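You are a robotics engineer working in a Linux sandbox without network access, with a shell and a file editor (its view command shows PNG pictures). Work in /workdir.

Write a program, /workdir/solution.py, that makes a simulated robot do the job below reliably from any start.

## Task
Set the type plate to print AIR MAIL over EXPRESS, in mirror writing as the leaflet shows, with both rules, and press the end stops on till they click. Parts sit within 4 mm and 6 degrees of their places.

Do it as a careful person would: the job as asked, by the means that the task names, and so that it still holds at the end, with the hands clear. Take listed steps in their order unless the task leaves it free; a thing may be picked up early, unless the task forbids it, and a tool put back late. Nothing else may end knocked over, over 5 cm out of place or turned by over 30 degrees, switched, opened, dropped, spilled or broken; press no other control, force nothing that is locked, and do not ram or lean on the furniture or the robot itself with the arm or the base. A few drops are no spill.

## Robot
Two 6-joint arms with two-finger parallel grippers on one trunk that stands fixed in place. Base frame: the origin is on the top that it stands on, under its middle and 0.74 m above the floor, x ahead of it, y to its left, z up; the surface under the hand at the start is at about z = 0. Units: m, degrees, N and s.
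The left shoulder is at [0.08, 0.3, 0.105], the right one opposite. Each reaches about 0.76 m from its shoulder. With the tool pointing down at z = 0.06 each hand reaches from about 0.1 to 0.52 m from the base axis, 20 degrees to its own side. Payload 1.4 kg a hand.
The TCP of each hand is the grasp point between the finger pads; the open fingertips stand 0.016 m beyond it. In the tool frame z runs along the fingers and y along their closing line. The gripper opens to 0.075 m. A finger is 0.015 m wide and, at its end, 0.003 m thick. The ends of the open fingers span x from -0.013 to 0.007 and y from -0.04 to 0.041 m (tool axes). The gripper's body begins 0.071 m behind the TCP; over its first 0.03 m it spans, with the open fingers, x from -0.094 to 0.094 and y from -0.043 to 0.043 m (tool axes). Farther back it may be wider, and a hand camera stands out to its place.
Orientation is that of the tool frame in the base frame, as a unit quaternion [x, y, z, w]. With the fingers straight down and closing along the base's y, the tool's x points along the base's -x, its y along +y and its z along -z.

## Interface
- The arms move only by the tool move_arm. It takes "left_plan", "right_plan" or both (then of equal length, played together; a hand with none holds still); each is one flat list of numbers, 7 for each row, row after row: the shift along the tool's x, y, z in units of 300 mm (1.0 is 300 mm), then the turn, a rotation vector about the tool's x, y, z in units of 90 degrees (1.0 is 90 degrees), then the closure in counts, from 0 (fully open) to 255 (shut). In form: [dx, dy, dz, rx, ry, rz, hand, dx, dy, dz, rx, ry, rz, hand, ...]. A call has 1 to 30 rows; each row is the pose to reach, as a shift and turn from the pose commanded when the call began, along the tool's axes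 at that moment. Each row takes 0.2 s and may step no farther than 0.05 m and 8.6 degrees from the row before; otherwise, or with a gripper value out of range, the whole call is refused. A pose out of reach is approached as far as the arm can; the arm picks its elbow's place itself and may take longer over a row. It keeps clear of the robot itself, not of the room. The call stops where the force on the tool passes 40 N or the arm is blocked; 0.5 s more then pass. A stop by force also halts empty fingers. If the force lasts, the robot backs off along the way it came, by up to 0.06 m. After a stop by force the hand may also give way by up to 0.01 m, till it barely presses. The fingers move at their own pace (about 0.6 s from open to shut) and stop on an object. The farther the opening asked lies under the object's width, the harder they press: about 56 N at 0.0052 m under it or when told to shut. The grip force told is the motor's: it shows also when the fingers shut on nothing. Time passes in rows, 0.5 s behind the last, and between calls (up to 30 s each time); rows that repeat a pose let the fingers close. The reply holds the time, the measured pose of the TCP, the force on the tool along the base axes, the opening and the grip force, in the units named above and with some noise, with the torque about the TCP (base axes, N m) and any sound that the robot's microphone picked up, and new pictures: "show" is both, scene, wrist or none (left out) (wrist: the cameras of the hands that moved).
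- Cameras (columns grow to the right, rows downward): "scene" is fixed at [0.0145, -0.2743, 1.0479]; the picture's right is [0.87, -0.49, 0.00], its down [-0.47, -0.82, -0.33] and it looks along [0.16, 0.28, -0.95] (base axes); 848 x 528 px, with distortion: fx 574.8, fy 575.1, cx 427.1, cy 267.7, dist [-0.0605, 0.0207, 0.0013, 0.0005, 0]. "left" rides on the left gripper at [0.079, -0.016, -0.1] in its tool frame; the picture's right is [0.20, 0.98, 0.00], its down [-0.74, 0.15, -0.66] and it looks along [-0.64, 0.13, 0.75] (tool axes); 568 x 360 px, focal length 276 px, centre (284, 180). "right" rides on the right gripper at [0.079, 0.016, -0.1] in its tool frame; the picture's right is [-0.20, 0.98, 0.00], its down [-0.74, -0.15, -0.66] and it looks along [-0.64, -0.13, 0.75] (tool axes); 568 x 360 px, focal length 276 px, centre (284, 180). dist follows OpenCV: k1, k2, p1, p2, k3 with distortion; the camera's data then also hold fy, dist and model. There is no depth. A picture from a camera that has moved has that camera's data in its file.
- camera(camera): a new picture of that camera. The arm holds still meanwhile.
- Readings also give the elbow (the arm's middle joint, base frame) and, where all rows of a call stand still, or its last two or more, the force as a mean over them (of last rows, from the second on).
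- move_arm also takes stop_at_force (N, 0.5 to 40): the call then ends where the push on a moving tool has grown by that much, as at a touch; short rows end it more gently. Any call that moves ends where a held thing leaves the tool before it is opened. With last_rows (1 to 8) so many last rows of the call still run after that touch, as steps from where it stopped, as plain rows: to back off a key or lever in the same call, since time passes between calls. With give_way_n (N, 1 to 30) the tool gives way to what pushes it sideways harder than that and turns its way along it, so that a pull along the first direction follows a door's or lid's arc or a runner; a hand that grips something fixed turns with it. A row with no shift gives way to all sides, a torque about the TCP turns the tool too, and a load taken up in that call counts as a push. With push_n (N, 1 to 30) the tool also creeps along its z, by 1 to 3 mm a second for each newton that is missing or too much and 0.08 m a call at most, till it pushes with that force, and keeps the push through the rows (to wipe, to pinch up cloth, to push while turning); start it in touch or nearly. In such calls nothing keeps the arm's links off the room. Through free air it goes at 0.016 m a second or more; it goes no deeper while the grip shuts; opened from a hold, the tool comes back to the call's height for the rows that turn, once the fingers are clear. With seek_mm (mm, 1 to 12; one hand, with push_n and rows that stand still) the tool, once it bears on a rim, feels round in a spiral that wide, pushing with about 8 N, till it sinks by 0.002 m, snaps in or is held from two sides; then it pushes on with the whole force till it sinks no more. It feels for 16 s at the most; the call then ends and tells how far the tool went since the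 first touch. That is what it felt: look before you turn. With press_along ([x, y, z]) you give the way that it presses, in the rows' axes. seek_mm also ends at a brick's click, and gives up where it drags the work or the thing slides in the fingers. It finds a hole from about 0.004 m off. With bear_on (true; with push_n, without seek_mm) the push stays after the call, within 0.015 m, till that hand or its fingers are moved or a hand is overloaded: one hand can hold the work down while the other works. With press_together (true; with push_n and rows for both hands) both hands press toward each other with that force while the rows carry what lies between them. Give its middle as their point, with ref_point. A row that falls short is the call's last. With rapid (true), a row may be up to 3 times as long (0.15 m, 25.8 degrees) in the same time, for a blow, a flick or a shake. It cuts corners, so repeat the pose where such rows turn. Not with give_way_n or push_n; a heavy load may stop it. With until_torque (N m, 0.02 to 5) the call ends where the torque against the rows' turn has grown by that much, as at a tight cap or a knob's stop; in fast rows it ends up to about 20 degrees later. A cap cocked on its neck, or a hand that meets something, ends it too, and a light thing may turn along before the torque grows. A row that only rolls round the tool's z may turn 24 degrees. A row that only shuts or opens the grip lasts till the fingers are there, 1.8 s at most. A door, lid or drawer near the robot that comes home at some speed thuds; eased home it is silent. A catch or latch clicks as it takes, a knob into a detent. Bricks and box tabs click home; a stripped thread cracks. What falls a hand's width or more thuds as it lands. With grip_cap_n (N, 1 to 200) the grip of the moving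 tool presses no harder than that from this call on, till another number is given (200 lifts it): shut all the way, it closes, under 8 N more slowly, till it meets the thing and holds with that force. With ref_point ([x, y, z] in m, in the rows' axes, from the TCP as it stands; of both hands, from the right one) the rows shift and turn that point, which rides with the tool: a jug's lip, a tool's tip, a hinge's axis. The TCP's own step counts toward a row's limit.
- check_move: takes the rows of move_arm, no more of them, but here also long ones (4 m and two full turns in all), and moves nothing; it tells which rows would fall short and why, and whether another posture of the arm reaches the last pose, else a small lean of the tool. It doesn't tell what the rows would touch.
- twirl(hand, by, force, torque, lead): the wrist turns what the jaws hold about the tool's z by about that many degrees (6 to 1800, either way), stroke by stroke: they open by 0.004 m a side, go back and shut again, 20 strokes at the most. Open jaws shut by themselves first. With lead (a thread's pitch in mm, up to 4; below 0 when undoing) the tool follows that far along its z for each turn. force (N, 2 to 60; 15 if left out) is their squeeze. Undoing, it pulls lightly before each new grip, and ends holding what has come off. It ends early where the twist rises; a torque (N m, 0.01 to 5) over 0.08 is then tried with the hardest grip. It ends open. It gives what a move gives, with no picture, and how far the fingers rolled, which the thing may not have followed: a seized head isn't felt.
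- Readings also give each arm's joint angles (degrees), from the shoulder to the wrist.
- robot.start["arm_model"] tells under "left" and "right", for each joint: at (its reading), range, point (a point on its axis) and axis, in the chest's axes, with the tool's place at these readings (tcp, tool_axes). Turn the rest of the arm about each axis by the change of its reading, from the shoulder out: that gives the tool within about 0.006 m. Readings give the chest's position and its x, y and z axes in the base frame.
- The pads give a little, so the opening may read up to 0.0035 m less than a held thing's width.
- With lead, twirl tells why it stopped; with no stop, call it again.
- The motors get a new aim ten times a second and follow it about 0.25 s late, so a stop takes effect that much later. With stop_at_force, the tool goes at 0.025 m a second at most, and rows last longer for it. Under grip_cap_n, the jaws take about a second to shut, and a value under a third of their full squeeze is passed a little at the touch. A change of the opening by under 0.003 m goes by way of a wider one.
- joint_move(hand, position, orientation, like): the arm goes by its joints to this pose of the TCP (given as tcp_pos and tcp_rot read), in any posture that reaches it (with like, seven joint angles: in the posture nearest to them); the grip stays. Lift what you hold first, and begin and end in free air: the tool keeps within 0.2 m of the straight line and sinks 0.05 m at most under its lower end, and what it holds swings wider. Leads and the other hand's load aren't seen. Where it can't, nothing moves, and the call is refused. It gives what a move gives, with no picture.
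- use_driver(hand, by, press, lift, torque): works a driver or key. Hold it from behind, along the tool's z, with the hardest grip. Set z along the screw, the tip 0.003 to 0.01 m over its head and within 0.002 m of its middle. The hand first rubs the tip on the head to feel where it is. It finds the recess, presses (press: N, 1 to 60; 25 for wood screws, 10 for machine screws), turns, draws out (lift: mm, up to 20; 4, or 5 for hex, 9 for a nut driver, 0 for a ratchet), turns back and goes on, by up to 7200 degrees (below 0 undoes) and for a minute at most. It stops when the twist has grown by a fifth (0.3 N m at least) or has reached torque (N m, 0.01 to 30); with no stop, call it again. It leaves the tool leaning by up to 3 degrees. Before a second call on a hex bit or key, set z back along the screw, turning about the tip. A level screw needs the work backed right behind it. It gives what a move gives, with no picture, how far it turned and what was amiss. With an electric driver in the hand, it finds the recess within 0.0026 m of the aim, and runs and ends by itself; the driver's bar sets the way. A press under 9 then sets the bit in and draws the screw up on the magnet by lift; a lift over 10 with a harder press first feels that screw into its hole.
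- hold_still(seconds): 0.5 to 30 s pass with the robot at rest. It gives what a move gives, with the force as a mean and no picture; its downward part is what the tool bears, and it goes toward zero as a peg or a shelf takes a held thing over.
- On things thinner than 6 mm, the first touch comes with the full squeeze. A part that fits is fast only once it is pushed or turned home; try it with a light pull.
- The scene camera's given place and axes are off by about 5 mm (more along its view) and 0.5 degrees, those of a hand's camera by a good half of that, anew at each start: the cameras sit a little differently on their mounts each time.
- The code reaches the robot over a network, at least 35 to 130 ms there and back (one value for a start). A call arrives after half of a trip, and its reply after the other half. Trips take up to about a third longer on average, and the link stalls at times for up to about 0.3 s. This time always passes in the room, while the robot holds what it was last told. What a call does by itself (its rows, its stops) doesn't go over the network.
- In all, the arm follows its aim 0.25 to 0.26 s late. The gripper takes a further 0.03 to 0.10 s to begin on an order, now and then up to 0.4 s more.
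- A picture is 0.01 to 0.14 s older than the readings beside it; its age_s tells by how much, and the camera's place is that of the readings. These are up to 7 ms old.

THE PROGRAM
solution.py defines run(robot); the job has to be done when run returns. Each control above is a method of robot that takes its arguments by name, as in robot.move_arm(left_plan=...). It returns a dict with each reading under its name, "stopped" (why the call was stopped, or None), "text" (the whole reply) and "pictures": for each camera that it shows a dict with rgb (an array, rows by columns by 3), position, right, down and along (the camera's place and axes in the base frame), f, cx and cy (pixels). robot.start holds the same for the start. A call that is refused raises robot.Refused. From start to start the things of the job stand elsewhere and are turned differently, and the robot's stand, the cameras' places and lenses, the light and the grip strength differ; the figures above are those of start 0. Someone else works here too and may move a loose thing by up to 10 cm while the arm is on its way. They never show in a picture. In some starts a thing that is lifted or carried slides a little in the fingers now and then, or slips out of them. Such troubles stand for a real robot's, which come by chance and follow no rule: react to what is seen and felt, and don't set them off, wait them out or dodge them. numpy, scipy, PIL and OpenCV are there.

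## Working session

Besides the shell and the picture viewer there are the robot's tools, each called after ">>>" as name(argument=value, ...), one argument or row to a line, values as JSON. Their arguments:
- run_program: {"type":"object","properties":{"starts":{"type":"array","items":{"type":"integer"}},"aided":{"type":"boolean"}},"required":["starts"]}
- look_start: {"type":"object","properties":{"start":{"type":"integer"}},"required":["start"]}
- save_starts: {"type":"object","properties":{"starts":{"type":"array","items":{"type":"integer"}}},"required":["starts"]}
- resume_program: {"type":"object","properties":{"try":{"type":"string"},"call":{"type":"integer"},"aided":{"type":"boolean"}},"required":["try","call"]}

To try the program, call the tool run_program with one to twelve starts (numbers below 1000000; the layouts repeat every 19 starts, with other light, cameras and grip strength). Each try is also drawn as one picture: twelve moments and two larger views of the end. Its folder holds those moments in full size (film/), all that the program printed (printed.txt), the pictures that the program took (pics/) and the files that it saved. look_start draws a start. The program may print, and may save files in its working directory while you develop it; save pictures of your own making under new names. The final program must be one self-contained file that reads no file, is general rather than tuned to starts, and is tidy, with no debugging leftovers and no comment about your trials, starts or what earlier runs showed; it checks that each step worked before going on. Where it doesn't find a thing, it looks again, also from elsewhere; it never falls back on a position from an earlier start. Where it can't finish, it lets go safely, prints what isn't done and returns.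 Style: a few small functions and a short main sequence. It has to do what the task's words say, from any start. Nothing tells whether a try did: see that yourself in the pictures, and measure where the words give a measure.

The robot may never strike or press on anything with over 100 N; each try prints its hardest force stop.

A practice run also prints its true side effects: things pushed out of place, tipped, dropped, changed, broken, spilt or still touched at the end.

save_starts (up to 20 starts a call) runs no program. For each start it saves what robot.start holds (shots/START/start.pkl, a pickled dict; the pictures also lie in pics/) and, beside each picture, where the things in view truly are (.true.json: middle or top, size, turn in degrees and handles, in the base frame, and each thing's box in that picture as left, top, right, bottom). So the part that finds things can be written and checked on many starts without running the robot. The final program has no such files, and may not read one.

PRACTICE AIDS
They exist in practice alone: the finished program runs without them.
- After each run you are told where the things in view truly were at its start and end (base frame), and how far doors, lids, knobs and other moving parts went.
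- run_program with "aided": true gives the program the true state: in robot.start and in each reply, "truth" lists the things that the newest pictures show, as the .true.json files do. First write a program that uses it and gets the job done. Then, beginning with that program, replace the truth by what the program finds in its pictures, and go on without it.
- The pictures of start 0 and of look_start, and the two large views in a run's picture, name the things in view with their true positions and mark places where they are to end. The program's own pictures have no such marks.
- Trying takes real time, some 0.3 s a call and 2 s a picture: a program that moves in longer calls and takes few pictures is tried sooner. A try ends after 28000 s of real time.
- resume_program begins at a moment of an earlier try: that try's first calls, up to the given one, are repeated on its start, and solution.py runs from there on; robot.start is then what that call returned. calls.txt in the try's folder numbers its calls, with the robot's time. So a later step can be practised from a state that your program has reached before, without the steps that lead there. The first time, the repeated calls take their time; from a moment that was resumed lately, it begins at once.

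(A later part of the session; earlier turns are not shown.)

```bash
cd /workdir && cat src/k_job.py && cat src/g_arm.py
```

```text
# ---------------------------------------------------------------- the job

def setting_order():
    """Each part with its pose on the plate, in the leaflet's order: the lines from the right, rules, end stops."""
    steps = []
    for line, (_, wall, middle, _) in zip((["A", "I", "R", "blank", "M", "A", "I", "L"], "EXPRESS"), CHANNELS):
        steps += [(kind, shift(wall - (k + 0.5) * PITCH, middle, PLATE_FLOOR)) for k, kind in enumerate(line)]
    steps += [("rule", shift(0, middle, PLATE_FLOOR)) for middle in CHANNELS[2:, 2]]
    return steps + [("stop", shift(*pin, PLATE_FLOOR)) for pin in PINS]


class Job:
    def __init__(self, robot):
        self.robot, self.bench = robot, Bench()
        self.arms = [Setter(robot, name, self.bench) for name in SIDES]
        self.survey(robot.start["pictures"]["scene"])

    def survey(self, picture=None):
        """Bring the map up to date from the fixed camera."""
        picture = picture or self.robot.camera(camera="scene")["pictures"]["scene"]
        arms = [body for arm in self.arms for body in arm_bodies(arm.side, arm.joints)]
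        view = View(picture, camera_pose(picture), white_balance(picture)).without(arms)
        if self.bench.note_plate(view):
            for arm in self.arms:
                arm.doubt_calibration()
        self.bench.note_ground(view)
        self.bench.note_parts(view, AREA_CENTRE, 0.65)
        trace("survey", self.bench)

    def prepare(self):
        """Move the arms out of the fixed camera's view, map the table and calibrate the arms."""
        for arm in self.arms:
            arm.lift()
            arm.move(tucked_pose(arm.side, arm.joints[0]))
        self.survey()
        self.stand_back()
        if self.bench.plate is None:
            raise Setback("the plate is not in sight")
        for arm in self.nearest_first(self.bench.plate[:3, 3]):
            self.use(arm)
        return True

    def nearest_first(self, point):
        return sorted(self.arms, key=lambda arm: np.linalg.norm(arm_root(arm.side) - point))

    def stand_back(self):
        """Empty the hands, park the arms and take stock."""
        for arm in self.arms:
            arm.lift()
            if arm.held:
                self.survey()
                arm.lay_aside()
        for arm in self.arms:
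            arm.park()
        self.survey()
        return True

    def use(self, arm):
        for other in self.arms:
            if other is not arm:
                other.park()
        if not arm.calibrated:
            arm.calibrate()
        return arm

    def candidates(self, kind):
        """Loose parts of this kind, or else the toppled block that is likeliest to be one; and whether they are upright.

        A letter that lies face down looks like the blank, which is the one that has been there longest.
        """
        parts = sorted(self.bench.parts, key=lambda part: part.since)
        blanks = [part for part in parts if part.kind == "blank"]
        blank = blanks[:all(part.kind != "blank" for part in self.bench.placed)]
        upright = blank if kind == "blank" else [part for part in parts if part.kind == kind]
        if upright or kind not in BLOCK_KINDS:
            return upright, True
        return [part for part in parts if part.seen_close and part.kind in ("blank", *TOPPLED) and part not in blank][-1:], False

    def inspect(self, point, aside=0.0):
        arm = min(self.arms, key=lambda arm: plan_look(arm, self.bench, point, 0.07, aside)[0])
        self.use(arm).inspect(point, aside)

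    def search(self, kind, aside):
        """Look for a part of this kind with the fixed camera, then with the hands: at doubtful blocks, then everywhere."""
        self.stand_back()
        blocks = [part for part in self.bench.parts if kind in BLOCK_KINDS and part.kind in BLOCK_KINDS]
        likely = [BLOCK_KINDS.index(other) for other in (kind, "blank", *TOPPLED) if blocks]
        blocks.sort(key=lambda part: -part.evidence[likely].max() / part.evidence.max())
        grid = np.mgrid[0.14:0.7:0.13, -0.52:0.53:0.13, 0:1].reshape(3, -1).T
        grid = sorted(grid[map_value(self.bench.table_room, grid) > 0], key=lambda point: np.linalg.norm(point - self.bench.plate[:3, 3]))
        for point in [part.place for part in blocks if aside or not part.seen_close] + grid:
            if self.candidates(kind)[0]:
                return
            self.inspect(point, aside)

    def find(self, kind):
        for aside in (0, 50 * DEG, -50 * DEG):
            if not self.candidates(kind)[0]:
                self.search(kind, aside)
            if self.candidates(kind)[0]:
                return self.candidates(kind)
        raise Hopeless(f"no {kind} is found")

    def choose(self, parts, use, aim):
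        """The cheapest move that the robot finds clear of itself."""
        for _ in range(15):
            move = plan_move(self.bench, self.arms, parts, use, aim)
            trace("move", move)
            if move.cost > TOO_COSTLY:
                break
            arm = self.use(move.arm)
            arm.open_to(move.grip.opening(move.skew))
            barred = [tool for tool in (move.tool(move.frame), move.goal @ move.grip.tool) if not arm.reaches(tool)]
            if not barred:
                return move
            self.bench.failures += [(arm, tool, 10) for tool in barred]
        raise Setback("the part is out of reach")

    def make_move(self, parts, use, aim=None):
        """Put one of these parts to its use, or bring it one move nearer to that; whether it has been used."""
        move, failures = self.choose(parts, use, aim), self.bench.failures
        failures.append((move.arm, move.tool(move.frame), 2))
        move.arm.pick(move)
        failures[-1] = (move.arm, move.goal @ move.grip.tool, 2)
        if move.use == "set":
            move.arm.set_in(aim)
        elif move.use == "rake":
            move.arm.rake(aim)
        elif move.use == "roll":
            move.arm.roll_over(move.goal)
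        else:
            move.arm.put_down(move.goal)
        failures.pop()
        return move.use == use

    def to_be_raked(self, parts):
        """The far parts that are needed now or, when the rules are about to be set, after them."""
        if parts[0].kind == "rule":
            return out_of_reach(self.arms, self.bench, parts + self.candidates("stop")[0])
        far = out_of_reach(self.arms, self.bench, parts)
        return far if len(far) == len(parts) else []

    def rake(self, part, rules):
        """Sweep a far part nearer with one of these rules; a letter is read from near by first."""
        kind = part.kind
        if kind in GLYPHS:
            self.inspect(part.place)
        if part in self.bench.parts and part.kind == kind and self.make_move(rules, "rake", part):
            self.stand_back()

    def place(self, kind, slot):
        """Bring a part of this kind into its slot, or one move nearer to it; whether it is in."""
        stray = self.bench.dropped and self.use(self.nearest_first(self.bench.plate[:3, 3])[0]).find_stray()
        self.bench.dropped = bool(stray)
        parts, upright = ([stray], False) if stray else self.find(kind)
        far = self.to_be_raked(parts)
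        rakes = [rule for rule in self.candidates("rule")[0] if rule not in far]
        if far and rakes:
            self.rake(far[0], rakes)
        elif not upright:
            self.make_move(parts, "roll")
        else:
            return self.make_move(parts, "set", slot)
        return False

    def persist(self, step, *arguments):
        """Repeat a step till it is done, standing back after each setback; False if that leads nowhere."""
        troubled = False
        for _ in range(24):
            try:
                if troubled:
                    troubled = not self.stand_back()
                if step(*arguments):
                    return True
            except (Setback, self.robot.Refused) as trouble:
                print(f"Setback: {trouble}.")
                trace("setback", trouble)
                troubled = True
            except Hopeless as trouble:
                print(f"Giving up: {trouble}.")
                break
        return False


def run(robot):
    job = Job(robot)
    steps = setting_order()[len(job.bench.placed):]
    if job.persist(job.prepare):
        while steps and job.persist(job.place, *steps[0]):
            steps.pop(0)
    job.persist(job.stand_back)
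    print("Not set: " + ", ".join(kind for kind, _ in steps) if steps else "The plate is set.")
# ---------------------------------------------------------------- one arm

LINK_LOADS = [(1, 1.0, (0, 0, 0.13)), (2, 0.8, (0.12, 0, 0.05)), (3, 0.4, (0.05, 0, 0.02)), (4, 0.35, (0.02, 0, 0)),
              (5, 0.6, (0.08, 0, -0.01))]
PLAY = np.array([0.18, 0.1, 0.1, 0.25, 0.2, 0.2]) * DEG
FRICTION, STICKING = np.array([0.15, 0.35, 0.25, 0.15, 0.2, 0.2]) * DEG, 0.3 * DEG


def gravity_torques(side, joints):
    frames, torques = link_frames(side, joints), np.zeros(6)
    axes = np.array([frame[:3, :3] @ axis for frame, axis in zip(frames, JOINT_AXES)])
    origins = np.array([frame[:3, 3] for frame in frames[:6]])
    for link, mass, centre in LINK_LOADS:
        lever = apply(frames[link], centre) - origins
        torques += 9.8 * mass * (lever[:, 0] * axes[:, 1] - lever[:, 1] * axes[:, 0]) * (np.arange(6) <= link)
    return torques


class Calibration:
    """Kalman estimate of what lies between an arm's readings and its true pose: stand, joint zeros, sag and play."""

    def __init__(self, side):
        self.side = side
        self.state = np.concatenate([np.zeros(12), np.array([0, 0.05, 0.1, 0.3, 0.2, 0]) * DEG, np.zeros(6)])
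        spread = np.concatenate([np.array([9, 9, 5]) * MM, np.array([0.4, 0.4, 0.8, 1.2, 1.5, 1.5, 3, 1.5, 2.5]) * DEG,
                                 np.array([0, 0.12, 0.15, 0.4, 0.4, 0]) * DEG, PLAY])
        self.covariance = self.prior = np.diag(spread ** 2)

    def bend(self, joints, state):
        return state[6:12] + state[12:18] * gravity_torques(self.side, joints) + state[18:]

    def tool(self, joints, state=None):
        """The true pose of the tool at these readings."""
        state = self.state if state is None else state
        return twist(state[:6]) @ forward(self.side, joints + self.bend(joints, state))

    def joints(self, tools):
        """The readings at which the tool truly has this pose, or these poses."""
        joints = inverse(self.side, inv(twist(self.state[:6])) @ tools)
        typical = np.median(joints.reshape(-1, 6), 0)
        return joints - self.bend(typical - self.state[6:12], self.state)

    def moved(self, change):
        """The play is taken up anew as the joints move."""
        keep = np.concatenate([np.ones(18), np.full(6, np.exp(-0.1 - np.abs(change).max() / (12 * DEG)))])
        self.state, self.covariance = self.state * keep, self.covariance * np.outer(keep, keep)
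        self.covariance[18:, 18:] += np.diag(PLAY ** 2 * (1 - keep[18:] ** 2))

    def slopes(self, joints, frame):
        """How a thing seen at this pose would seem to move with each number of the state."""
        held = inv(self.tool(joints)) @ frame
        steps = np.eye(len(self.state)) * 1e-5
        return np.array([untwist(inv(frame) @ self.tool(joints, self.state + step) @ held) for step in steps]).T / 1e-5

    def spread(self, joints, frame):
        slopes = self.slopes(joints, frame)
        return np.sqrt(np.diag(slopes @ self.covariance @ slopes.T))

    def learn(self, joints, fit, known, spread):
        """Learn from the fit of a thing whose pose is known within the spread, unless the two are at odds."""
        slopes, miss = self.slopes(joints, fit.frame), untwist(inv(fit.frame) @ known)
        noise = np.linalg.inv(fit.information + np.eye(6)) + np.diag(np.square(spread))
        total = np.linalg.inv(slopes @ self.covariance @ slopes.T + noise)
        if miss @ total @ miss > 30:
            return False
        gain = self.covariance @ slopes.T @ total
        self.state = self.state + gain @ miss
        self.covariance = self.covariance - gain @ slopes @ self.covariance
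        return True


class Arm:
    """Moves one arm between true poses and keeps its latest readings and picture."""

    def __init__(self, robot, name):
        self.robot, self.name, self.side = robot, name, SIDES[name]
        self.calibration = Calibration(self.side)
        self.gains = white_balance(robot.start["pictures"][name])
        self.mount = camera_mount(self.side)
        self.joints, self.closure, self.adrift = None, 0, True
        self.sag, self.friction = np.zeros(6), FRICTION
        self.note(robot.start)
        self.command = forward(self.side, self.joints)
        self.measure_mount()

    def note(self, reply):
        self.reply, self.picture = reply, reply["pictures"].get(self.name)
        if self.picture:
            read = camera_pose(self.picture) @ inv(camera_mount(self.side))
        else:
            read = pose(Rotation.from_quat(self.read("tcp_rot")).as_matrix(), self.read("tcp_pos"))
        joints = inverse(self.side, read)
        if self.joints is not None:
            self.calibration.moved(joints - self.joints)
        self.joints = joints

    def read(self, quantity):
        return self.reply[f"{self.name}_{quantity}"]

    @property
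    def tool(self):
        return self.calibration.tool(self.joints)

    def view(self):
        if not self.picture:
            self.picture = self.robot.camera(camera=self.name)["pictures"][self.name]
        tool = self.tool
        hand = [apply(tool, body) for body in hand_bodies(self.read("opening"))]
        return View(self.picture, tool @ self.mount, self.gains).without(hand, 3)

    def measure_mount(self):
        """Find the camera's place on the hand from the open fingers in its picture."""
        nominal = camera_mount(self.side)
        fit = fit_edges(View(self.picture, nominal, self.gains), open_finger_edges, np.eye(4),
                        [0.003] * 3 + [0.004] * 3, (14, 10, 6, 4, 2.5))
        if fit.share > 0.6:
            self.mount = inv(fit.frame) @ nominal

    def anchor(self):
        """Make the commanded pose known by an absolute move; only in free air."""
        target = forward(self.side, np.clip(self.joints, JOINT_LOW, JOINT_HIGH))
        self.note(self.robot.joint_move(hand=self.name, position=target[:3, 3].tolist(), like=list(self.read("joint angles")),
                                        orientation=Rotation.from_matrix(target[:3, :3]).as_quat().tolist()))
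        self.command, self.adrift = target, False

    def command_for(self, target, start):
        """The pose to command for a true pose, allowing for sag and for the friction on the way from these joint angles."""
        joints = self.calibration.joints(target)
        lag = self.sag + self.friction * np.tanh((joints - start) / STICKING)
        return forward(self.side, np.clip(joints + lag, JOINT_LOW, JOINT_HIGH))

    def plan(self, commands):
        """The robot's rows for these commanded poses; a long turn goes on past half a circle."""
        rows = [np.zeros(7)]
        for command in commands:
            way, rotation = np.split(untwist(inv(self.command) @ command), 2)
            rotation = min(rotation / (np.pi / 2), rotation / (np.pi / 2) - 4 * unit(rotation),
                           key=lambda choice: np.linalg.norm(choice - rows[-1][3:6]))
            rows.append(np.r_[way / 0.3, rotation, self.closure])
        return {f"{self.name}_plan": np.ravel(rows[1:]).tolist()}

    def send(self, commands, step=30 * MM, rest=0, look=False, **options):
        """Go through these commanded poses in short rows; False if the arm was stopped."""
        poses = [self.command]
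        for command in commands:
            start, way = poses[-1], untwist(inv(poses[-1]) @ command)
            count = int(max(np.linalg.norm(way[:3]) / step, np.linalg.norm(way[3:]) / (7.5 * DEG))) + 1
            poses += [blend(start, command, (k + 1) / count) for k in range(count)]
        poses = poses[1:] + poses[-1:] * rest
        while poses:
            batch, poses = poses[:30], poses[30:]
            self.note(self.robot.move_arm(**self.plan(batch), show="wrist" if look and not poses else "none", **options))
            self.command = batch[-1]
            halted = bool(self.reply["stopped"]) or "out of reach" in self.reply["text"]
            if halted or "push_n" in options:
                trace("stopped", self, self.reply["stopped"], self.read("wrist_force"))
                self.command, self.adrift = forward(self.side, self.joints), True
            if halted:
                return False
        return True

    def move(self, *targets, **options):
        """Go through these true poses, and learn from how far the joints then trail; False if the arm was stopped."""
        starts = [self.joints] + [self.calibration.joints(target) for target in targets[:-1]]
        if not self.send([self.command_for(*pair) for pair in zip(targets, starts)], **options):
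            return False
        way = np.tanh((self.joints - starts[-1]) / STICKING)
        surprise = np.clip(inverse(self.side, self.command) - self.joints - self.sag - self.friction * way, -0.6 * DEG, 0.6 * DEG)
        self.sag, self.friction = self.sag + 0.35 * surprise, np.maximum(self.friction + 0.05 * surprise * way, 0)
        return True

    def falls_short(self, *targets):
        """For each of these true poses in turn, whether the robot says that it would not get there."""
        text = self.robot.check_move(**self.plan([self.command_for(target, self.joints) for target in targets]))["text"]
        rows = re.findall(r"\d+", "".join(re.findall(r"fall short: rows?([\d, ]+)", text)))
        return [str(row + 1) in rows for row in range(len(targets))]

    def rise(self, height, **options):
        return self.send([raised(self.command, height)], **options)

    def open_to(self, opening):
        """Set the opening for the moves that follow."""
        self.closure = int(round(255 * np.clip(1 - opening / FULL_OPENING, 0, 1)))

    def grip(self, opening, **options):
        self.open_to(opening)
        return self.send([], rest=3, **options)
```

```bash
cd /workdir && cat src/e_find.py && cat header.txt
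```

```text
# ---------------------------------------------------------------- finding things in a picture

BLOCK_KINDS = [*GLYPHS, "blank", *TOPPLED]
YAWS = np.arange(72) * 5 * DEG
PATCH = np.stack(np.meshgrid(*[np.arange(-24, 25) * MM] * 2), -1)
WINDOW = np.linalg.norm(PATCH, axis=-1) < 23 * MM
INK_SHARE = 1.25
HALF_TURN = flat_pose(0, 0, np.pi)
ON_TABLE = np.array([0.01, 0.01, 1e-5, 1e-4, 1e-4, 0.1])


@dataclass(eq=False)
class Part:
    """A loose part; a block's evidence tells how well each letter in each yaw has matched it."""
    kind: str
    frame: np.ndarray
    score: float = 1.0
    evidence: np.ndarray = None
    seen_close: bool = False
    regrips: int = 0
    since: int = field(default_factory=itertools.count().__next__)

    @property
    def place(self):
        return self.frame[:3, 3]

    @property
    def shape(self):
        return SHAPES[self.kind]

    @property
    def astray(self):
        """Whether it has fallen on the plate."""
        return self.place[2] > 0

    def alike(self):
        """All the frames in which it looks the same."""
        return np.array([self.frame @ flat_pose(0, 0, 2 * np.pi * k / self.shape.turns) for k in range(self.shape.turns)])

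    def matches(self, other):
        same_sort = self.kind == other.kind or (self.kind in BLOCK_KINDS and other.kind in BLOCK_KINDS)
        return same_sort and np.linalg.norm(self.place - other.place) < 24 * MM

    def merge(self, other):
        """Take in a new sighting, unless it is from afar and the part has been seen from near by."""
        if self.seen_close and not other.seen_close:
            return
        self.seen_close, yaw = other.seen_close, yaw_of(other.frame)
        if self.kind in BLOCK_KINDS:
            at_odds = other.evidence.flat[self.evidence.argmax()] < other.evidence.max() * (1 - 0.1 / other.score)
            self.evidence = other.evidence + (0 if at_odds and other.score > 0.92 else self.evidence)
            kind, turn_index = np.unravel_index(self.evidence.argmax(), self.evidence.shape)
            self.kind, yaw = BLOCK_KINDS[kind], YAWS[turn_index]
        change = 0 if self.kind == "stop" else wrap(yaw - yaw_of(self.frame), 2 * np.pi / self.shape.turns)
        self.frame = flat_pose(*other.place[:2], yaw_of(self.frame) + change, other.place[2])

    def put_at(self, frame):
        if self.kind in BLOCK_KINDS:
            self.evidence = np.roll(self.evidence, round((yaw_of(frame) - yaw_of(self.frame)) / YAWS[1]), 1)
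        self.frame = frame


class Plan:
    """A picture redrawn from above, for one height."""

    def __init__(self, view, centre, half, step, height):
        self.step, self.origin = step, np.asarray(centre[:2]) - half
        axis = np.arange(0, 2 * half + step / 2, step)
        grid = np.stack(np.meshgrid(axis + self.origin[0], axis + self.origin[1], [height]), -1)[:, :, 0]
        pixels = view.project(grid)
        ahead = (grid - view.camera[:3, 3]) @ view.camera[:3, 2] > 0.02
        self.rgb, self.clear = sample(view.rgb, pixels), (sample(view.clear, pixels) > 0.99) & ahead
        self.bright = self.rgb @ BRIGHT
        self.green = self.clear & is_green(self.rgb) & (self.bright > 35)
        self.warm = self.clear & (self.rgb @ WARM > 0.17 * self.bright + 3)

    def mean(self, mask, radius, inner=0.0):
        """Mean of a mask over a disc or ring round each cell."""
        count = int(radius / self.step)
        distance = np.hypot(*np.ogrid[-count:count + 1, -count:count + 1]) * self.step
        kernel = ((distance <= radius) & (distance >= inner)).astype(np.float32)
        return cv2.filter2D(mask.astype(np.float32), -1, kernel / kernel.sum())

    def peaks(self, score, least, apart):
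        score = cv2.GaussianBlur(score.astype(np.float32), (0, 0), 1)
        cells = np.argwhere((score > least) & (score == ndimage.maximum_filter(score, int(apart / self.step) | 1)))
        return self.origin + cells[:, ::-1] * self.step


@lru_cache(maxsize=None)
def letter_faces():
    """One tall image of every letter's face in every turn."""
    turned = [PATCH @ turn(UP * yaw)[:2, :2] for yaw in YAWS]
    return np.float32(np.vstack([np.clip(0.5 - SHAPES[kind].ink_distance(grid) / MM, 0, 1)
                                 for kind in BLOCK_KINDS for grid in turned]))


def ink_templates(eye, blur):
    """The letters with their red walls, seen from a point given from the block's foot."""
    slant = np.clip(-eye[:2] / eye[2] * (RELIEF - BODY) / MM, -8, 8)
    walls = cv2.line(np.zeros((17, 17), np.uint8), (8, 8), np.int32(np.round(8 + slant)).tolist(), 1)
    inks = cv2.GaussianBlur(cv2.dilate(letter_faces(), walls), (0, 0), blur)
    return inks.reshape(len(BLOCK_KINDS), len(YAWS), -1)[:, :, WINDOW.ravel()]


def body_templates(kind, eye, blur):
    """A block's outline at the height of the ink, seen from a point given from its foot, for each yaw."""
    shape, images = SHAPES[kind], np.zeros((len(YAWS),) + WINDOW.shape, np.float32)
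    layers = [(shape.corners, 1)]
    if kind in TOPPLED:
        layers.append((box(1.5 * MM, shape.half[1] - 2.5 * MM, 2.5 * MM, shape.height - 2.5 * MM) - [11.5 * MM, 0, 0], 1.8))
    for image, yaw in zip(images, YAWS):
        for corners, shade in layers[::1 if (eye @ turn(UP * yaw))[0] < -10 * MM else -1]:
            corners = corners @ turn(UP * yaw).T
            level = corners + (eye - corners) * (RELIEF - corners[:, 2:]) / (eye[2] - corners[:, 2:])
            cv2.fillConvexPoly(image, cv2.convexHull(np.int32((level[:, :2] * 0.97 / MM + 24) * 8)), shade, shift=3)
    return ndimage.gaussian_filter(images, (0, blur, blur))[:, WINDOW]


def read_block(view, spot, foot=0.0):
    """The block near this spot: its letter and pose, by correlation with every letter in every turn."""
    centre = np.append(spot, foot)
    eye, blur = view.camera[:3, 3] - centre, float(np.clip(view.pixel_size(centre) / MM, 1, 2.5))
    bodies = {kind: body_templates(kind, eye, blur) for kind in ("blank", *TOPPLED)}
    templates = np.vstack(INK_SHARE * ink_templates(eye, blur) + [bodies.get(kind, bodies["blank"]) for kind in BLOCK_KINDS])
    plan = Plan(view, spot, 31 * MM, MM, foot + RELIEF)
    red = np.float32(plan.rgb @ RED / np.sqrt(plan.bright + 20))
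    values, weights = (np.lib.stride_tricks.sliding_window_view(image, WINDOW.shape)[..., WINDOW].reshape(225, -1)
                       for image in (red, np.float32(plan.clear)))

    def correlate(shifts):
        weight = weights[shifts] / (weights[shifts].sum(1, keepdims=True) + 1)
        centred = values[shifts] - (weight * values[shifts]).sum(1, keepdims=True)
        spread = weight @ (templates ** 2).T - (weight @ templates.T) ** 2
        return (weight * centred) @ templates.T / np.sqrt((weight * centred ** 2).sum(1)[:, None] * spread.clip(1e-3) + 1e-6)

    cells = np.argwhere(np.ones((15, 15)))
    coarse = np.flatnonzero((cells % 2 == 1).all(1))
    near = np.flatnonzero(np.abs(cells - cells[coarse[correlate(coarse).max(1).argmax()]]).max(1) <= 2)
    scores = correlate(near).reshape(len(near), len(BLOCK_KINDS), len(YAWS))
    cell, kind, yaw = np.unravel_index(scores.argmax(), scores.shape)
    frame = flat_pose(*(spot + (cells[near[cell], ::-1] - 7) * MM), YAWS[yaw], foot)
    visible = weights[near[cell]].mean()
    trust = (unit(eye)[2] * visible ** 2) ** 2 / blur
    return Part(BLOCK_KINDS[kind], frame, scores.max() - 0.3 * (1 - visible), trust * scores.max(0))


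def find_blocks(view, plan, foot=0.0):
    """Blocks on the table or, if their foot is higher, on the plate, where they may lie aslant."""
    score = plan.mean(plan.warm, 13 * MM) - plan.mean(plan.warm, 32 * MM, 24 * MM)
    alone = foot > 0 or plan.mean(plan.green, 36 * MM, 26 * MM) > 0.3
    blocks = [read_block(view, spot, foot) for spot in plan.peaks(score * alone, 0.55, 30 * MM)]
    return [block for block in blocks if block.score > (0.4 if foot else 0.75)]


def find_stops(view, plan):
    shade = plan.mean(plan.bright * plan.green, 34 * MM, 22 * MM) / (plan.mean(plan.green, 34 * MM, 22 * MM) + 0.01)
    dark = plan.clear & ~plan.green & ~plan.warm & (plan.bright < 0.95 * shade)
    score = plan.mean(dark, 11 * MM) - 2 * plan.mean(dark, 32 * MM, 22 * MM)
    alone = plan.mean(plan.green, 32 * MM, 22 * MM) > 0.6
    stops = [Part("stop", flat_pose(*spot, 0)) for spot in plan.peaks(score * alone, 0.55, 30 * MM)]
    for stop in stops:
        stop.score = fit_edges(view, SHAPES["stop"].edges, stop.frame, ON_TABLE + [0, 0, 0.01, 0, 0, 0], (4, 3, 2)).share
    return [stop for stop in stops if stop.score > 0.6]


def find_rules(view, centre, half):
    """Rules by their long red stroke; one end may be hidden."""
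    plan = Plan(view, centre, half, 1.5 * MM, RELIEF)
    red = np.float32(plan.rgb @ RED / (plan.bright + 20))
    ridge = plan.warm & (red > 0.1) & (red - cv2.GaussianBlur(red, (0, 0), 3) > 0.06)
    lines = cv2.HoughLinesP(np.uint8(ridge), 1, 0.5 * DEG, 30, minLineLength=40, maxLineGap=3)
    rules, offsets = [], np.arange(-170, 171) * MM
    segments = [] if lines is None else plan.origin + lines.reshape(-1, 2, 2) * plan.step
    for a, b in sorted(segments, key=lambda ends: -np.linalg.norm(ends[1] - ends[0])):
        along = unit(b - a)
        across = np.outer([-25 * MM, -2 * MM, 0, 2 * MM, 25 * MM], [-along[1], along[0]])
        strip = ((a + b) / 2 + np.outer(offsets, along))[:, None] + across
        ink, warm, green, clear = (sample(np.float32(mask), (strip - plan.origin) / plan.step) > 0.5
                                   for mask in (ridge, plan.warm, plan.green, plan.clear))
        labels = ndimage.label(warm[:, 1:4].any(1))[0]
        run = np.flatnonzero((labels == labels[170]) & ink[:, 1:4].any(1))
        if len(run) < 60 or (green | ~clear)[run][:, [0, 4]].mean(0).min() < 0.4 or green[run][:, [0, 4]].mean() < 0.3:
            continue
        shown = [clear[max(run[0] - 7, 0):run[0] + 1, 1:4].all(), clear[run[-1]:run[-1] + 8, 1:4].all()]
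        guesses = np.array([offsets[run[0]] + 78 * MM, offsets[run[-1]] - 78 * MM])[shown]
        if len(guesses) and np.ptp(guesses) < 25 * MM:
            rule = Part("rule", flat_pose(*((a + b) / 2 + guesses.mean() * along), np.arctan2(along[1], along[0])))
            if all(box_distance(rule.place, other.frame, other.shape.hull) > 8 * MM for other in rules):
                rules.append(rule)
    return rules


def find_parts(view, centre, half):
    """The loose parts that stand on the table round this point."""
    plan = Plan(view, centre, half, 2 * MM, 0.6 * BODY)
    rules = find_rules(view, centre, half)
    blocks = [block for block in find_blocks(view, plan)
              if all((np.abs(apply(inv(rule.frame), block.place)[:2]) > [0.09, 0.014]).any() for rule in rules)]
    return rules + blocks + find_stops(view, plan)


def nearest_half_turn(frame, like):
    return frame @ HALF_TURN if abs(wrap(yaw_of(frame) - yaw_of(like))) > np.pi / 2 else frame


def find_plate(view, centre, half, yaws=YAWS[:36]):
    """A rough pose of the plate, but for half a turn, and how well it stands out: 2 at the best."""
    plan = Plan(view, centre, half, 5 * MM, PLATE_TOP / 2)
    evidence = np.float32(plan.clear & ~plan.green & (plan.bright < 190)) - plan.green
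    grid = np.stack(np.meshgrid(*[np.arange(-32, 33) * plan.step] * 2), -1)
    best = (-np.inf, None)
    for yaw in yaws:
        outside = (np.abs(grid @ turn(UP * yaw)[:2, :2]) - PLATE_HALF).max(-1)
        inner, rim = outside < 0, (outside > 4 * MM) & (outside < 24 * MM)
        score = cv2.filter2D(evidence, -1, np.float32(inner / inner.sum() - rim / rim.sum()), borderType=cv2.BORDER_CONSTANT)
        row, column = np.unravel_index(score.argmax(), score.shape)
        if score.max() > best[0]:
            best = (score.max(), flat_pose(*(plan.origin + np.array([column, row]) * plan.step), yaw))
    return best[1], best[0]
"""Sets a stamp's type plate: AIR MAIL over EXPRESS in mirror writing, both rules, then the end stops.

The fixed camera maps the table. The hand cameras read each part, calibrate the arms against the plate and
guide every pick and every placing. A part that cannot be set with the first grip is put down and taken anew.
"""
```

```bash
cd /workdir && cat t66.py && echo ------- && cat t69.py && echo ------ && cat ld.py && echo ----- && cat tr.sh && echo ---- && cat build.py && echo ---- && cat tracer.py
```

```text
from ld import *
import time
np.set_printoptions(precision=3,suppress=True)
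for L0 in (25,35,45):
  job=state('045',99); b=job.bench
  for p in b.parts:
    if p.place[0]>.6: p.frame=shift(.011,.004)@p.frame
  print('L0',L0)
  for kind in ('blank','S','stop','rule'):
    p=max([p for p in b.parts if p.kind==kind],key=lambda p:p.place[0])
    if kind=='S': b.forget([q for q in b.parts if q.kind=='P'][0]); b.forget(min([q for q in b.parts if q.kind=='S'],key=lambda p:p.place[0]))
    g=Grip(shift(-.068)@pad_pose(L0*DEG),.01)
    for k in range(3):
        t=time.time(); R=[plan_stroke(a,b,p,g) for a in job.arms]; i=int(np.argmin([r[0] for r in R])); c,F,w=R[i]; a=job.arms[i]; T=F@g.tool
        ends = apply(p.frame, np.outer([-1, 1], [55 * MM * (p.kind == "rule"), 0, 0])); pt=min(ends,key=lambda e:np.linalg.norm(e-arm_root(a.side)))
        room=min(b.room(apply(shift(*s*w)@F,RAKE_POINTS),p).min() for s in np.linspace(0,1,9))
        print(' ',p.kind,p.place[:2],a.name,np.round([r[0] for r in R],1),'slope',round(-np.arcsin(F[2,0])/DEG),'head',round(yaw_of(F@pose(turn((-np.pi/2*np.sign(F[2,1]),0,0))))/DEG),'way',w[:2],np.round(a.calibration.joints(T)/DEG),'room',round(room*1000),round(time.time()-t,1),end=' ')
        p.frame=swept(p,pt,w)
        c=min(picking_costs(a,b,p,g).min() for a in job.arms for g in grips_for(p.kind)); print('pick',round(c,2))
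        if c<5: break
    if kind in('blank','S'): b.forget(p)
-------
from ld import *
import re
seen={}
for d in sorted(glob.glob('runs/0*_start*')):
    n=int(d.split('start')[1]); S=sorted(glob.glob(d+'/state_*_A.z'))
    if S and int(d[5:8])>=30 and int(d[5:8])<46: seen[n%19]=(d,S[0])
for k in sorted(seen):
    d,s=seen[k]
    try: job=state(d[5:],re.search(r'state_(\d+)',s)[1])
    except Exception as x: print(k,x); continue
    b=job.bench; out=[]
    for p in b.parts:
        a=min(job.arms,key=lambda a:np.linalg.norm(p.place-arm_root(a.side))); r=np.linalg.norm((p.place-arm_root(a.side))[:2])
        if r>.59:
            F=shift(*unit((p.place-arm_root(a.side))*[1,1,0])*.012)@p.frame
            out.append(f"{p.kind}({p.place[0]:.2f},{p.place[1]:.2f}) r={r:.3f} {reach_cost(job.arms,b,p,p.frame):.1f}/{reach_cost(job.arms,b,p,F):.1f}")
    print(k,d[5:8],'; '.join(out))
------
from show import *
import io,zlib
def state(run,call):
    f=glob.glob(f'/workdir/runs/{run}*/state_{int(call):04d}*')[0]
    class U(pickle.Unpickler):
        def persistent_load(s,k): return None if k in('robot','None') else getattr(built,k)
    return U(io.BytesIO(zlib.decompress(open(f,'rb').read()))).load()
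def mapim(b,m):
    v=View(m,camera_pose(m),white_balance(m)); p=Plan(v,AREA_CENTRE,AREA_HALF,CELL,0.); im=bgr(p.rgb)
    for g,c in ((b.table_room,(0,255,255)),(b.tall_room,(0,0,255))): cv2.drawContours(im,cv2.findContours(np.uint8(g<0),1,1)[0],-1,c,1)
    return im,lambda q: tuple(np.int32((np.asarray(q)[:2]-p.origin)/p.step).tolist())
def upright(im,S=2): return cv2.resize(cv2.rotate(im[::-1].copy(),cv2.ROTATE_90_COUNTERCLOCKWISE),None,fx=S,fy=S)
def loadpic(f):
    m=json.load(open(f[:-4]+'.json')); m['rgb']=cv2.imread(f)[...,::-1].copy(); return m
-----
#!/bin/bash
# tr.sh RUN regex [from] [to]
grep -E "^[0-9]+ ($2)" runs/$1*/trace.txt | awk -v a=${3:-0} -v b=${4:-99999} '$1>=a && $1<=b' | sed -E 's/ +/ /g; s/\[ /[/g; s/ \]/]/g' | cut -c1-${W:-170}
----
import dev,sys,re,glob,base64
code=dev.load(); args=sys.argv[1:]
if 'final' in args:
    code=open('/workdir/header.txt').read()+re.sub(r'(?m)^ *trace\(.*\n','',code)
else:
    tail='''
_run,_place=run,Job.place
def run(robot): _run(_Count(robot))
def _p(self,kind,*a): _save(self,kind); return _place(self,kind,*a)
Job.place=_p
'''
    if args and args[0]=='resume':
        f=glob.glob(f'/workdir/runs/{args[1]}*/state_{int(args[2]):04d}*')[0]; args=args[3:]
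        tail+=f"_STATE={base64.b64encode(open(f,'rb').read())!r}\ndef _init(self,robot): self.__dict__.update(_load(_STATE,robot).__dict__)\nJob.__init__=_init\nJob.prepare=lambda self:True\n"
    code=open('/workdir/tracer.py').read()+code+tail+'\n'.join(args)+'\n'
open('/workdir/solution.py','w').write(code); compile(code,'s','exec'); print(len(code.split('\n')),'lines')
----
import os as _os; _os.environ['OMP_NUM_THREADS']='1'
import pickle as _pk, time as _tm, numpy as _np
_np.set_printoptions(precision=1,suppress=True,linewidth=200)
_U=_np.r_[[1000]*3,[57.296]*3]; _log=open('log.pkl','wb'); _txt=open('trace.txt','w'); _n=[0]
def _f(x):
    if isinstance(x,_np.ndarray) and x.shape==(6,): return str(x*_U)
    if isinstance(x,_np.ndarray) and x.shape==(4,4): return f'({x[0,3]:.3f},{x[1,3]:.3f},{_np.degrees(yaw_of(x)):.0f})'
    if isinstance(x,float): return f'{x:.2f}'
    c=type(x).__name__
    if c=='Setter': return x.name[0].upper()+f" t={x.reply['time_s']:.1f}"
    if c=='Part': return x.kind+_f(x.frame)
    if c=='Bench': return f"plate {_f(x.plate)} "+' '.join(_f(p) for p in sorted(x.parts,key=lambda p:p.kind))
    if c=='Move': return f"{x.part.kind} cost {x.cost:.2f} {x.arm.name} {_f(x.frame)} lean {_np.degrees(_np.arccos(-x.grip.tool[2,2]))*_np.sign(x.grip.tool[2,0]*-1+1e-9):.0f} w {x.grip.width*1000:.0f} mid {_np.abs(x.grip.middle).max()*1000:.0f} skew {x.skew*57.3:.0f} {x.use} spot {None if x.use=='set' else _f(x.goal)}"
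    return str(x)
def trace(tag,*a):
    print(_n[0],tag,*[_f(x) for x in a],file=_txt,flush=True)
    e=dict(tag=tag,n=_n[0]); _n[0]+=1
    if a and type(a[0]).__name__=='Setter':
        s=a[0]; e.update(h=s.name,pic={k:v for k,v in s.picture.items() if k!='rgb'} if s.picture else None,tool=s.tool,mount=s.mount,gains=s.gains,plate=s.bench.plate,opening=s.read('opening'),set=[(p.kind,p.frame) for p in s.bench.placed],joints=s.joints,cal=s.calibration.state)
        if s.held: e.update(H=s.hold,kind=s.held.kind,grasp=s.grasp)
        for x in a:
            if type(x).__name__=='Part': e.update(frame=x.frame,kind=x.kind)
    if a and type(a[0]).__name__=='Bench': e.update(tall=_np.int16(a[0].tall_room*1000),free=_np.int16(a[0].free_room*1000),plate=a[0].plate,parts=[(p.kind,p.frame) for p in a[0].parts])
    _pk.dump(e,_log); _log.flush()
import io as _io; _say=open('texts.txt','w')
class _Count:
    def __init__(s,r): s._r=r; s.start=r.start; s.Refused=r.Refused; s.n=0
    def __getattr__(s,k):
        f=getattr(s._r,k)
        def g(**a):
            s.n+=1; r=f(**a)
            print(s.n,f'#{_n[0]}',k,' | '.join(l for l in r['text'].split('\n') if not l.startswith(('left_','right_','chest'))),file=_say,flush=True); return r
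        return g
class _P(_pk.Pickler):
    def persistent_id(s,o):
        if isinstance(o,_Count): return 'robot'
        if isinstance(o,type) and o.__module__==__name__: return o.__name__
        if isinstance(o,_np.ndarray) and o.dtype==_np.uint8 and o.ndim==3: return 'None'
def _save(job,tag):
    import zlib; b=_io.BytesIO(); _P(b).dump(job); open(f'state_{job.robot.n:04d}_{tag}.z','wb').write(zlib.compress(b.getvalue()))
def _load(text,robot):
    import zlib,base64
    class U(_pk.Unpickler):
        def persistent_load(s,k): return robot if k=='robot' else None if k=='None' else globals()[k]
    job=U(_io.BytesIO(zlib.decompress(base64.b64decode(text)))).load()
    for a in job.arms: a.picture=None
    job.bench.__dict__.setdefault('dropped',False)
    for i,p in enumerate(sorted(job.bench.parts,key=lambda p:getattr(p,'since',0))): p.since=i-1000
    return job
```

```bash
cd /workdir && cat src/c_view.py && cat show.py && cat ed.py
```

```text
# ---------------------------------------------------------------- pictures and edge fitting

BRIGHT = np.array([1, 1, 1]) / 3
WARM = np.array([1, -0.5, -0.5])
RED = np.array([1, -1.6, 0.6])
NOT_GREEN = np.array([1, -2.0, 1])
TABLE_COLOUR = np.array([90.0, 117, 97])


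def camera_pose(picture):
    axes = np.array([picture["right"], picture["down"], picture["along"]]).T
    return pose(Rotation.from_matrix(axes).as_matrix(), picture["position"])


def white_balance(picture):
    """Gains that give the green table its usual colour."""
    rgb = cv2.blur(picture["rgb"], (9, 9)).reshape(-1, 3).astype(float)
    other = rgb @ NOT_GREEN
    return TABLE_COLOUR / np.median(rgb[other <= np.percentile(other, 10)], 0)


def is_green(colours):
    return colours @ NOT_GREEN < -0.22 * (colours @ BRIGHT)


def sample(image, pixels):
    """Image values at fractional pixels; zero outside the image."""
    grid = np.clip(pixels, -99, 9999).astype(np.float32).reshape(len(pixels), -1, 2)
    return cv2.remap(image, grid, None, cv2.INTER_LINEAR).reshape(pixels.shape[:-1] + image.shape[2:])


class View:
    """A picture, the pose of its camera and a mask of the pixels that show the scene."""

    def __init__(self, picture, camera, gains=1.0):
        self.rgb = cv2.GaussianBlur((picture["rgb"] * gains).astype(np.float32), (0, 0), 0.6)
        self.camera = camera
        self.focal = np.array([picture["f"], picture.get("fy", picture["f"])])
        self.centre = np.array([picture["cx"], picture["cy"]]) - 0.5
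        self.lens = np.array(picture.get("dist", np.zeros(5)), float)
        self.clear = np.ones(self.rgb.shape[:2], np.float32)

    def project(self, points):
        local = apply(inv(self.camera), points)
        depth = np.maximum(local[..., 2], 0.005)
        x, y = local[..., 0] / depth, local[..., 1] / depth
        if self.lens.any():
            k1, k2, p1, p2, k3 = self.lens
            square = np.minimum(x * x + y * y, 2.0)
            gain = 1 + square * (k1 + square * (k2 + square * k3))
            x, y = (x * gain + 2 * p1 * x * y + p2 * (square + 2 * x * x),
                    y * gain + 2 * p2 * x * y + p1 * (square + 2 * y * y))
        return np.stack([x, y], -1) * self.focal + self.centre

    def pixel_size(self, point):
        return np.linalg.norm(point - self.camera[:3, 3]) / self.focal[0]

    def outline(self, points):
        """Mask of the convex hull of these points."""
        hull = cv2.convexHull(np.round(np.clip(self.project(points), -3000, 3000) * 8).astype(np.int32))
        return cv2.fillConvexPoly(np.zeros(self.clear.shape, np.uint8), hull, 1, shift=3)

    def silhouettes(self):
        """The same view with all but the table in plain grey."""
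        other = copy.copy(self)
        other.rgb = cv2.GaussianBlur(np.float32(np.where(is_green(self.rgb)[..., None], TABLE_COLOUR, 100)), (0, 0), 1)
        return other

    def without(self, bodies, margin=2):
        """The same view with these convex bodies masked out."""
        hidden = np.zeros(self.clear.shape, np.uint8)
        for body in bodies:
            hidden |= self.outline(body)
        other = copy.copy(self)
        other.clear = self.clear * (1 - cv2.dilate(hidden, np.ones((2 * margin + 1,) * 2, np.uint8)))
        return other


def edge(start, end, outward, contrast, step=4 * MM):
    """Rows of [middle, half span, outward, contrast]; the colour contrast falls toward outward."""
    start, end = np.asarray(start, float), np.asarray(end, float)
    count = max(1, round(np.linalg.norm(end - start) / step))
    middles = start + (np.arange(count)[:, None] + 0.5) / count * (end - start)
    rest = np.concatenate([(end - start) / count * 0.4, outward, contrast])
    return np.hstack([middles, np.tile(rest, (count, 1))])


def find_edges(view, frame, edges, reach):
    """For each visible edge piece: its row, the image normal, the pixel found and whether one was found."""
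    points = apply(frame, edges[:, :3])
    middle = view.project(points)
    span = view.project(points + edges[:, 3:6] @ frame[:3, :3].T) - middle
    outward = view.project(points + edges[:, 6:9] @ frame[:3, :3].T * MM) - middle
    normal = unit(span[:, ::-1] * [1, -1])
    normal *= np.sign((normal * outward).sum(1))[:, None]
    offsets = np.arange(-reach - 1, reach + 1.01, 0.5)
    grid = (middle[:, None, None] + offsets[:, None, None] * normal[:, None, None]
            + np.linspace(-1, 1, 5)[:, None] * span[:, None, None])
    clear = sample(view.clear, grid).min(2) > 0.99
    colours = sample(view.rgb, grid).mean(2)
    profile = (colours * edges[:, None, 9:12]).sum(2) / (colours.mean((1, 2))[:, None] + 15)
    fall = (profile[:, :-2] - profile[:, 2:]) * (clear[:, :-2] & clear[:, 2:])
    offsets = offsets[1:-1]
    best = np.argmax((fall * np.exp(-0.5 * (offsets / reach) ** 2))[:, 1:-1], 1) + 1
    before, peak, after = (fall[np.arange(len(edges)), best + k] for k in (-1, 0, 1))
    offset = offsets[best] + 0.25 * np.clip((after - before) / (2 * peak - before - after + 1e-9), -2, 2)
    found = (peak > 0.045) & (peak >= 0.9 * np.maximum(before, after)) & (before != 0) & (after != 0)
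    seen = clear[:, np.abs(np.arange(clear.shape[1]) - clear.shape[1] // 2) <= 3].all(1)
    return edges[seen], normal[seen], (middle + offset[:, None] * normal)[seen], found[seen]


@dataclass
class Fit:
    """A fitted pose, the edge pieces that agree with it, their share, and their share along x or y if that is less."""
    frame: np.ndarray
    information: np.ndarray
    hits: int
    share: float
    least_share: float

    def spread(self):
        """Standard deviations of the pose that the picture alone supports."""
        return np.sqrt(np.diag(np.linalg.inv(self.information + np.eye(6))))


def fit_edges(view, model, guess, leeway, reaches=(6, 4, 2.5, 2), start=None):
    """Move a model from its guessed pose till its edges lie on those in the picture.

    The leeway holds it back: six standard deviations in the model's frame, or their covariance.
    """
    frame = guess if start is None else start
    prior = np.linalg.inv(leeway if np.ndim(leeway) == 2 else np.diag(np.square(leeway)))
    for reach in reaches:
        edges, normal, target, found = find_edges(view, frame, model(apply(inv(frame), view.camera[:3, 3])), reach)
        if found.sum() < 6:
            return Fit(frame, np.zeros((6, 6)), 0, 0.0, 0.0)
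        points, normal, target = edges[found, :3], normal[found], target[found]
        for _ in range(3):
            world = apply(frame, points)
            pixels = view.project(world)
            miss = ((pixels - target) * normal).sum(1)
            moved = view.project(world + 1e-5 * frame[:3, :3].T[:, None])
            slope = ((moved - pixels) * normal).sum(2).T / 1e-5
            jacobian = np.hstack([slope, np.cross(points, slope)])
            weight = 1 / (1 + (miss / (0.25 * reach)) ** 2) / max(0.6, 0.25 * reach) ** 2
            information = jacobian.T @ (jacobian * weight[:, None])
            pull = jacobian.T @ (weight * miss) + prior @ untwist(inv(guess) @ frame)
            frame = frame @ twist(-np.linalg.solve(information + prior, pull))
    found[found] = np.abs(miss) < 0.9
    crosswise = np.abs(edges[:, 4]) > np.abs(edges[:, 3])
    shares = [found[group].mean() for group in (crosswise, ~crosswise) if group.sum() > 7]
    return Fit(frame, information, int(found.sum()), found.mean(), min(shares + [found.mean()]))
from u import *
import cv2
_B=dev.module('z')
from built import *
import built
built.trace=lambda *a:None
U=np.r_[[1/MM]*3,[1/DEG]*3]
def rdir(n): return glob.glob(f'/workdir/runs/{n}*')[0]
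def LOG(n):
    d=rdir(n); f=open(d+'/log.pkl','rb'); L=[]
    while True:
        try: L.append(pickle.load(f))
        except Exception: break
    if isinstance(L[0],list): return L[0]
    idx={}
    for j in sorted(glob.glob(d+'/pics/*.json')):
        if 'true' in j: continue
        m=json.load(open(j))
        if 'position' in m: idx[tuple(np.round(list(m['position'])+list(m['right'])+[m.get('age_s',0)],4))]=j[:-5]+'.png'
    for e in L:
        if e.get('pic'): p=e['pic']; e['file']=idx.get(tuple(np.round(list(p['position'])+list(p['right'])+[p.get('age_s',0)],4)))
    return L
def pic(e):
    if 'rgb' in e['pic']: return e['pic']
    return dict(e['pic'],rgb=cv2.imread(e['file'])[...,::-1])
def vw(e): T=e['tool']; return View(pic(e),T@e['mount'],e['gains']).without([apply(T,b) for b in hand_bodies(e['opening'])],3)
def draw(v,F,E,im,S,reach=2):
    e,n,t,f=find_edges(v,F,E,reach); p=v.project(apply(F,e[:,:3]))
    for a,b,nn,ff in zip(p,t,n,f): cv2.circle(im,tuple(np.round((a+.5)*S-.5).astype(int).tolist()),2 if S>2 else 1,(0,255,0) if ff and abs((a-b)@nn)<.9 else (255,0,255),-1)
def bench_of(e):
    b=Bench(); b.plate=e['plate']; b.placed=[Part(k,F) for k,F in e['set']]; return b
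def platefit(e,v):
    keep=[]; f0=built.fit_edges
    def spy(v,m,*a): keep.append(m(None)); return f0(v,m,*a)
    built.fit_edges=spy; f=bench_of(e).fit_plate(v,e['plate'],IN_SIGHT/[1,1,1,2,2,2]); built.fit_edges=f0
    return f,keep[0]
def ov(e,S=2,crop=None,plate=True,marks=True):
    T=e['tool']; v=vw(e)
    im=cv2.resize(bgr(pic(e)['rgb']*e['gains']*1.2),None,fx=S,fy=S,interpolation=cv2.INTER_CUBIC)
    if marks:
        cs,_=cv2.findContours(np.uint8(cv2.resize(v.clear,None,fx=S,fy=S)<.5),0,1); cv2.drawContours(im,cs,-1,(255,200,0),1)
        F=e['frame'] if 'frame' in e else T@e['H'] if 'H' in e else None
        if F is not None: draw(v,F,SHAPES[e['kind']].edges(apply(inv(F),v.camera[:3,3])),im,S); v=v.without([apply(F,SHAPES[e['kind']].hull)])
        if plate: f,lm=platefit(e,v); draw(v,f.frame,lm,im,S)
    if crop: x0,y0,x1,y1=crop; im=im[int(y0*S):int(y1*S),int(x0*S):int(x1*S)].copy()
    cv2.putText(im,f"{e.get('n','')} {e['tag']}",(5,15),0,.5,(0,255,255),1); return im
if __name__=='__main__':
    L=LOG(sys.argv[1])
    mont([ov(L[abs(int(i))],float(sys.argv[3]),eval(sys.argv[4]),marks=i[0]!='-') for i in sys.argv[5:]],'v/m.png',int(sys.argv[2]))
import glob
def sub(f,a,b):
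    f=glob.glob(f'/workdir/src/{f}_*.py')[0]; s=open(f).read(); assert s.count(a)==1,(f,a,s.count(a)); open(f,'w').write(s.replace(a,b))
def between(f,a,b,new):
    f=glob.glob(f'/workdir/src/{f}_*.py')[0]; s=open(f).read(); assert s.count(a)==1,(f,a,s.count(a)); i=s.index(a); j=s.index(b,i+1) if b else len(s); open(f,'w').write(s[:i]+new+s[j:])
```

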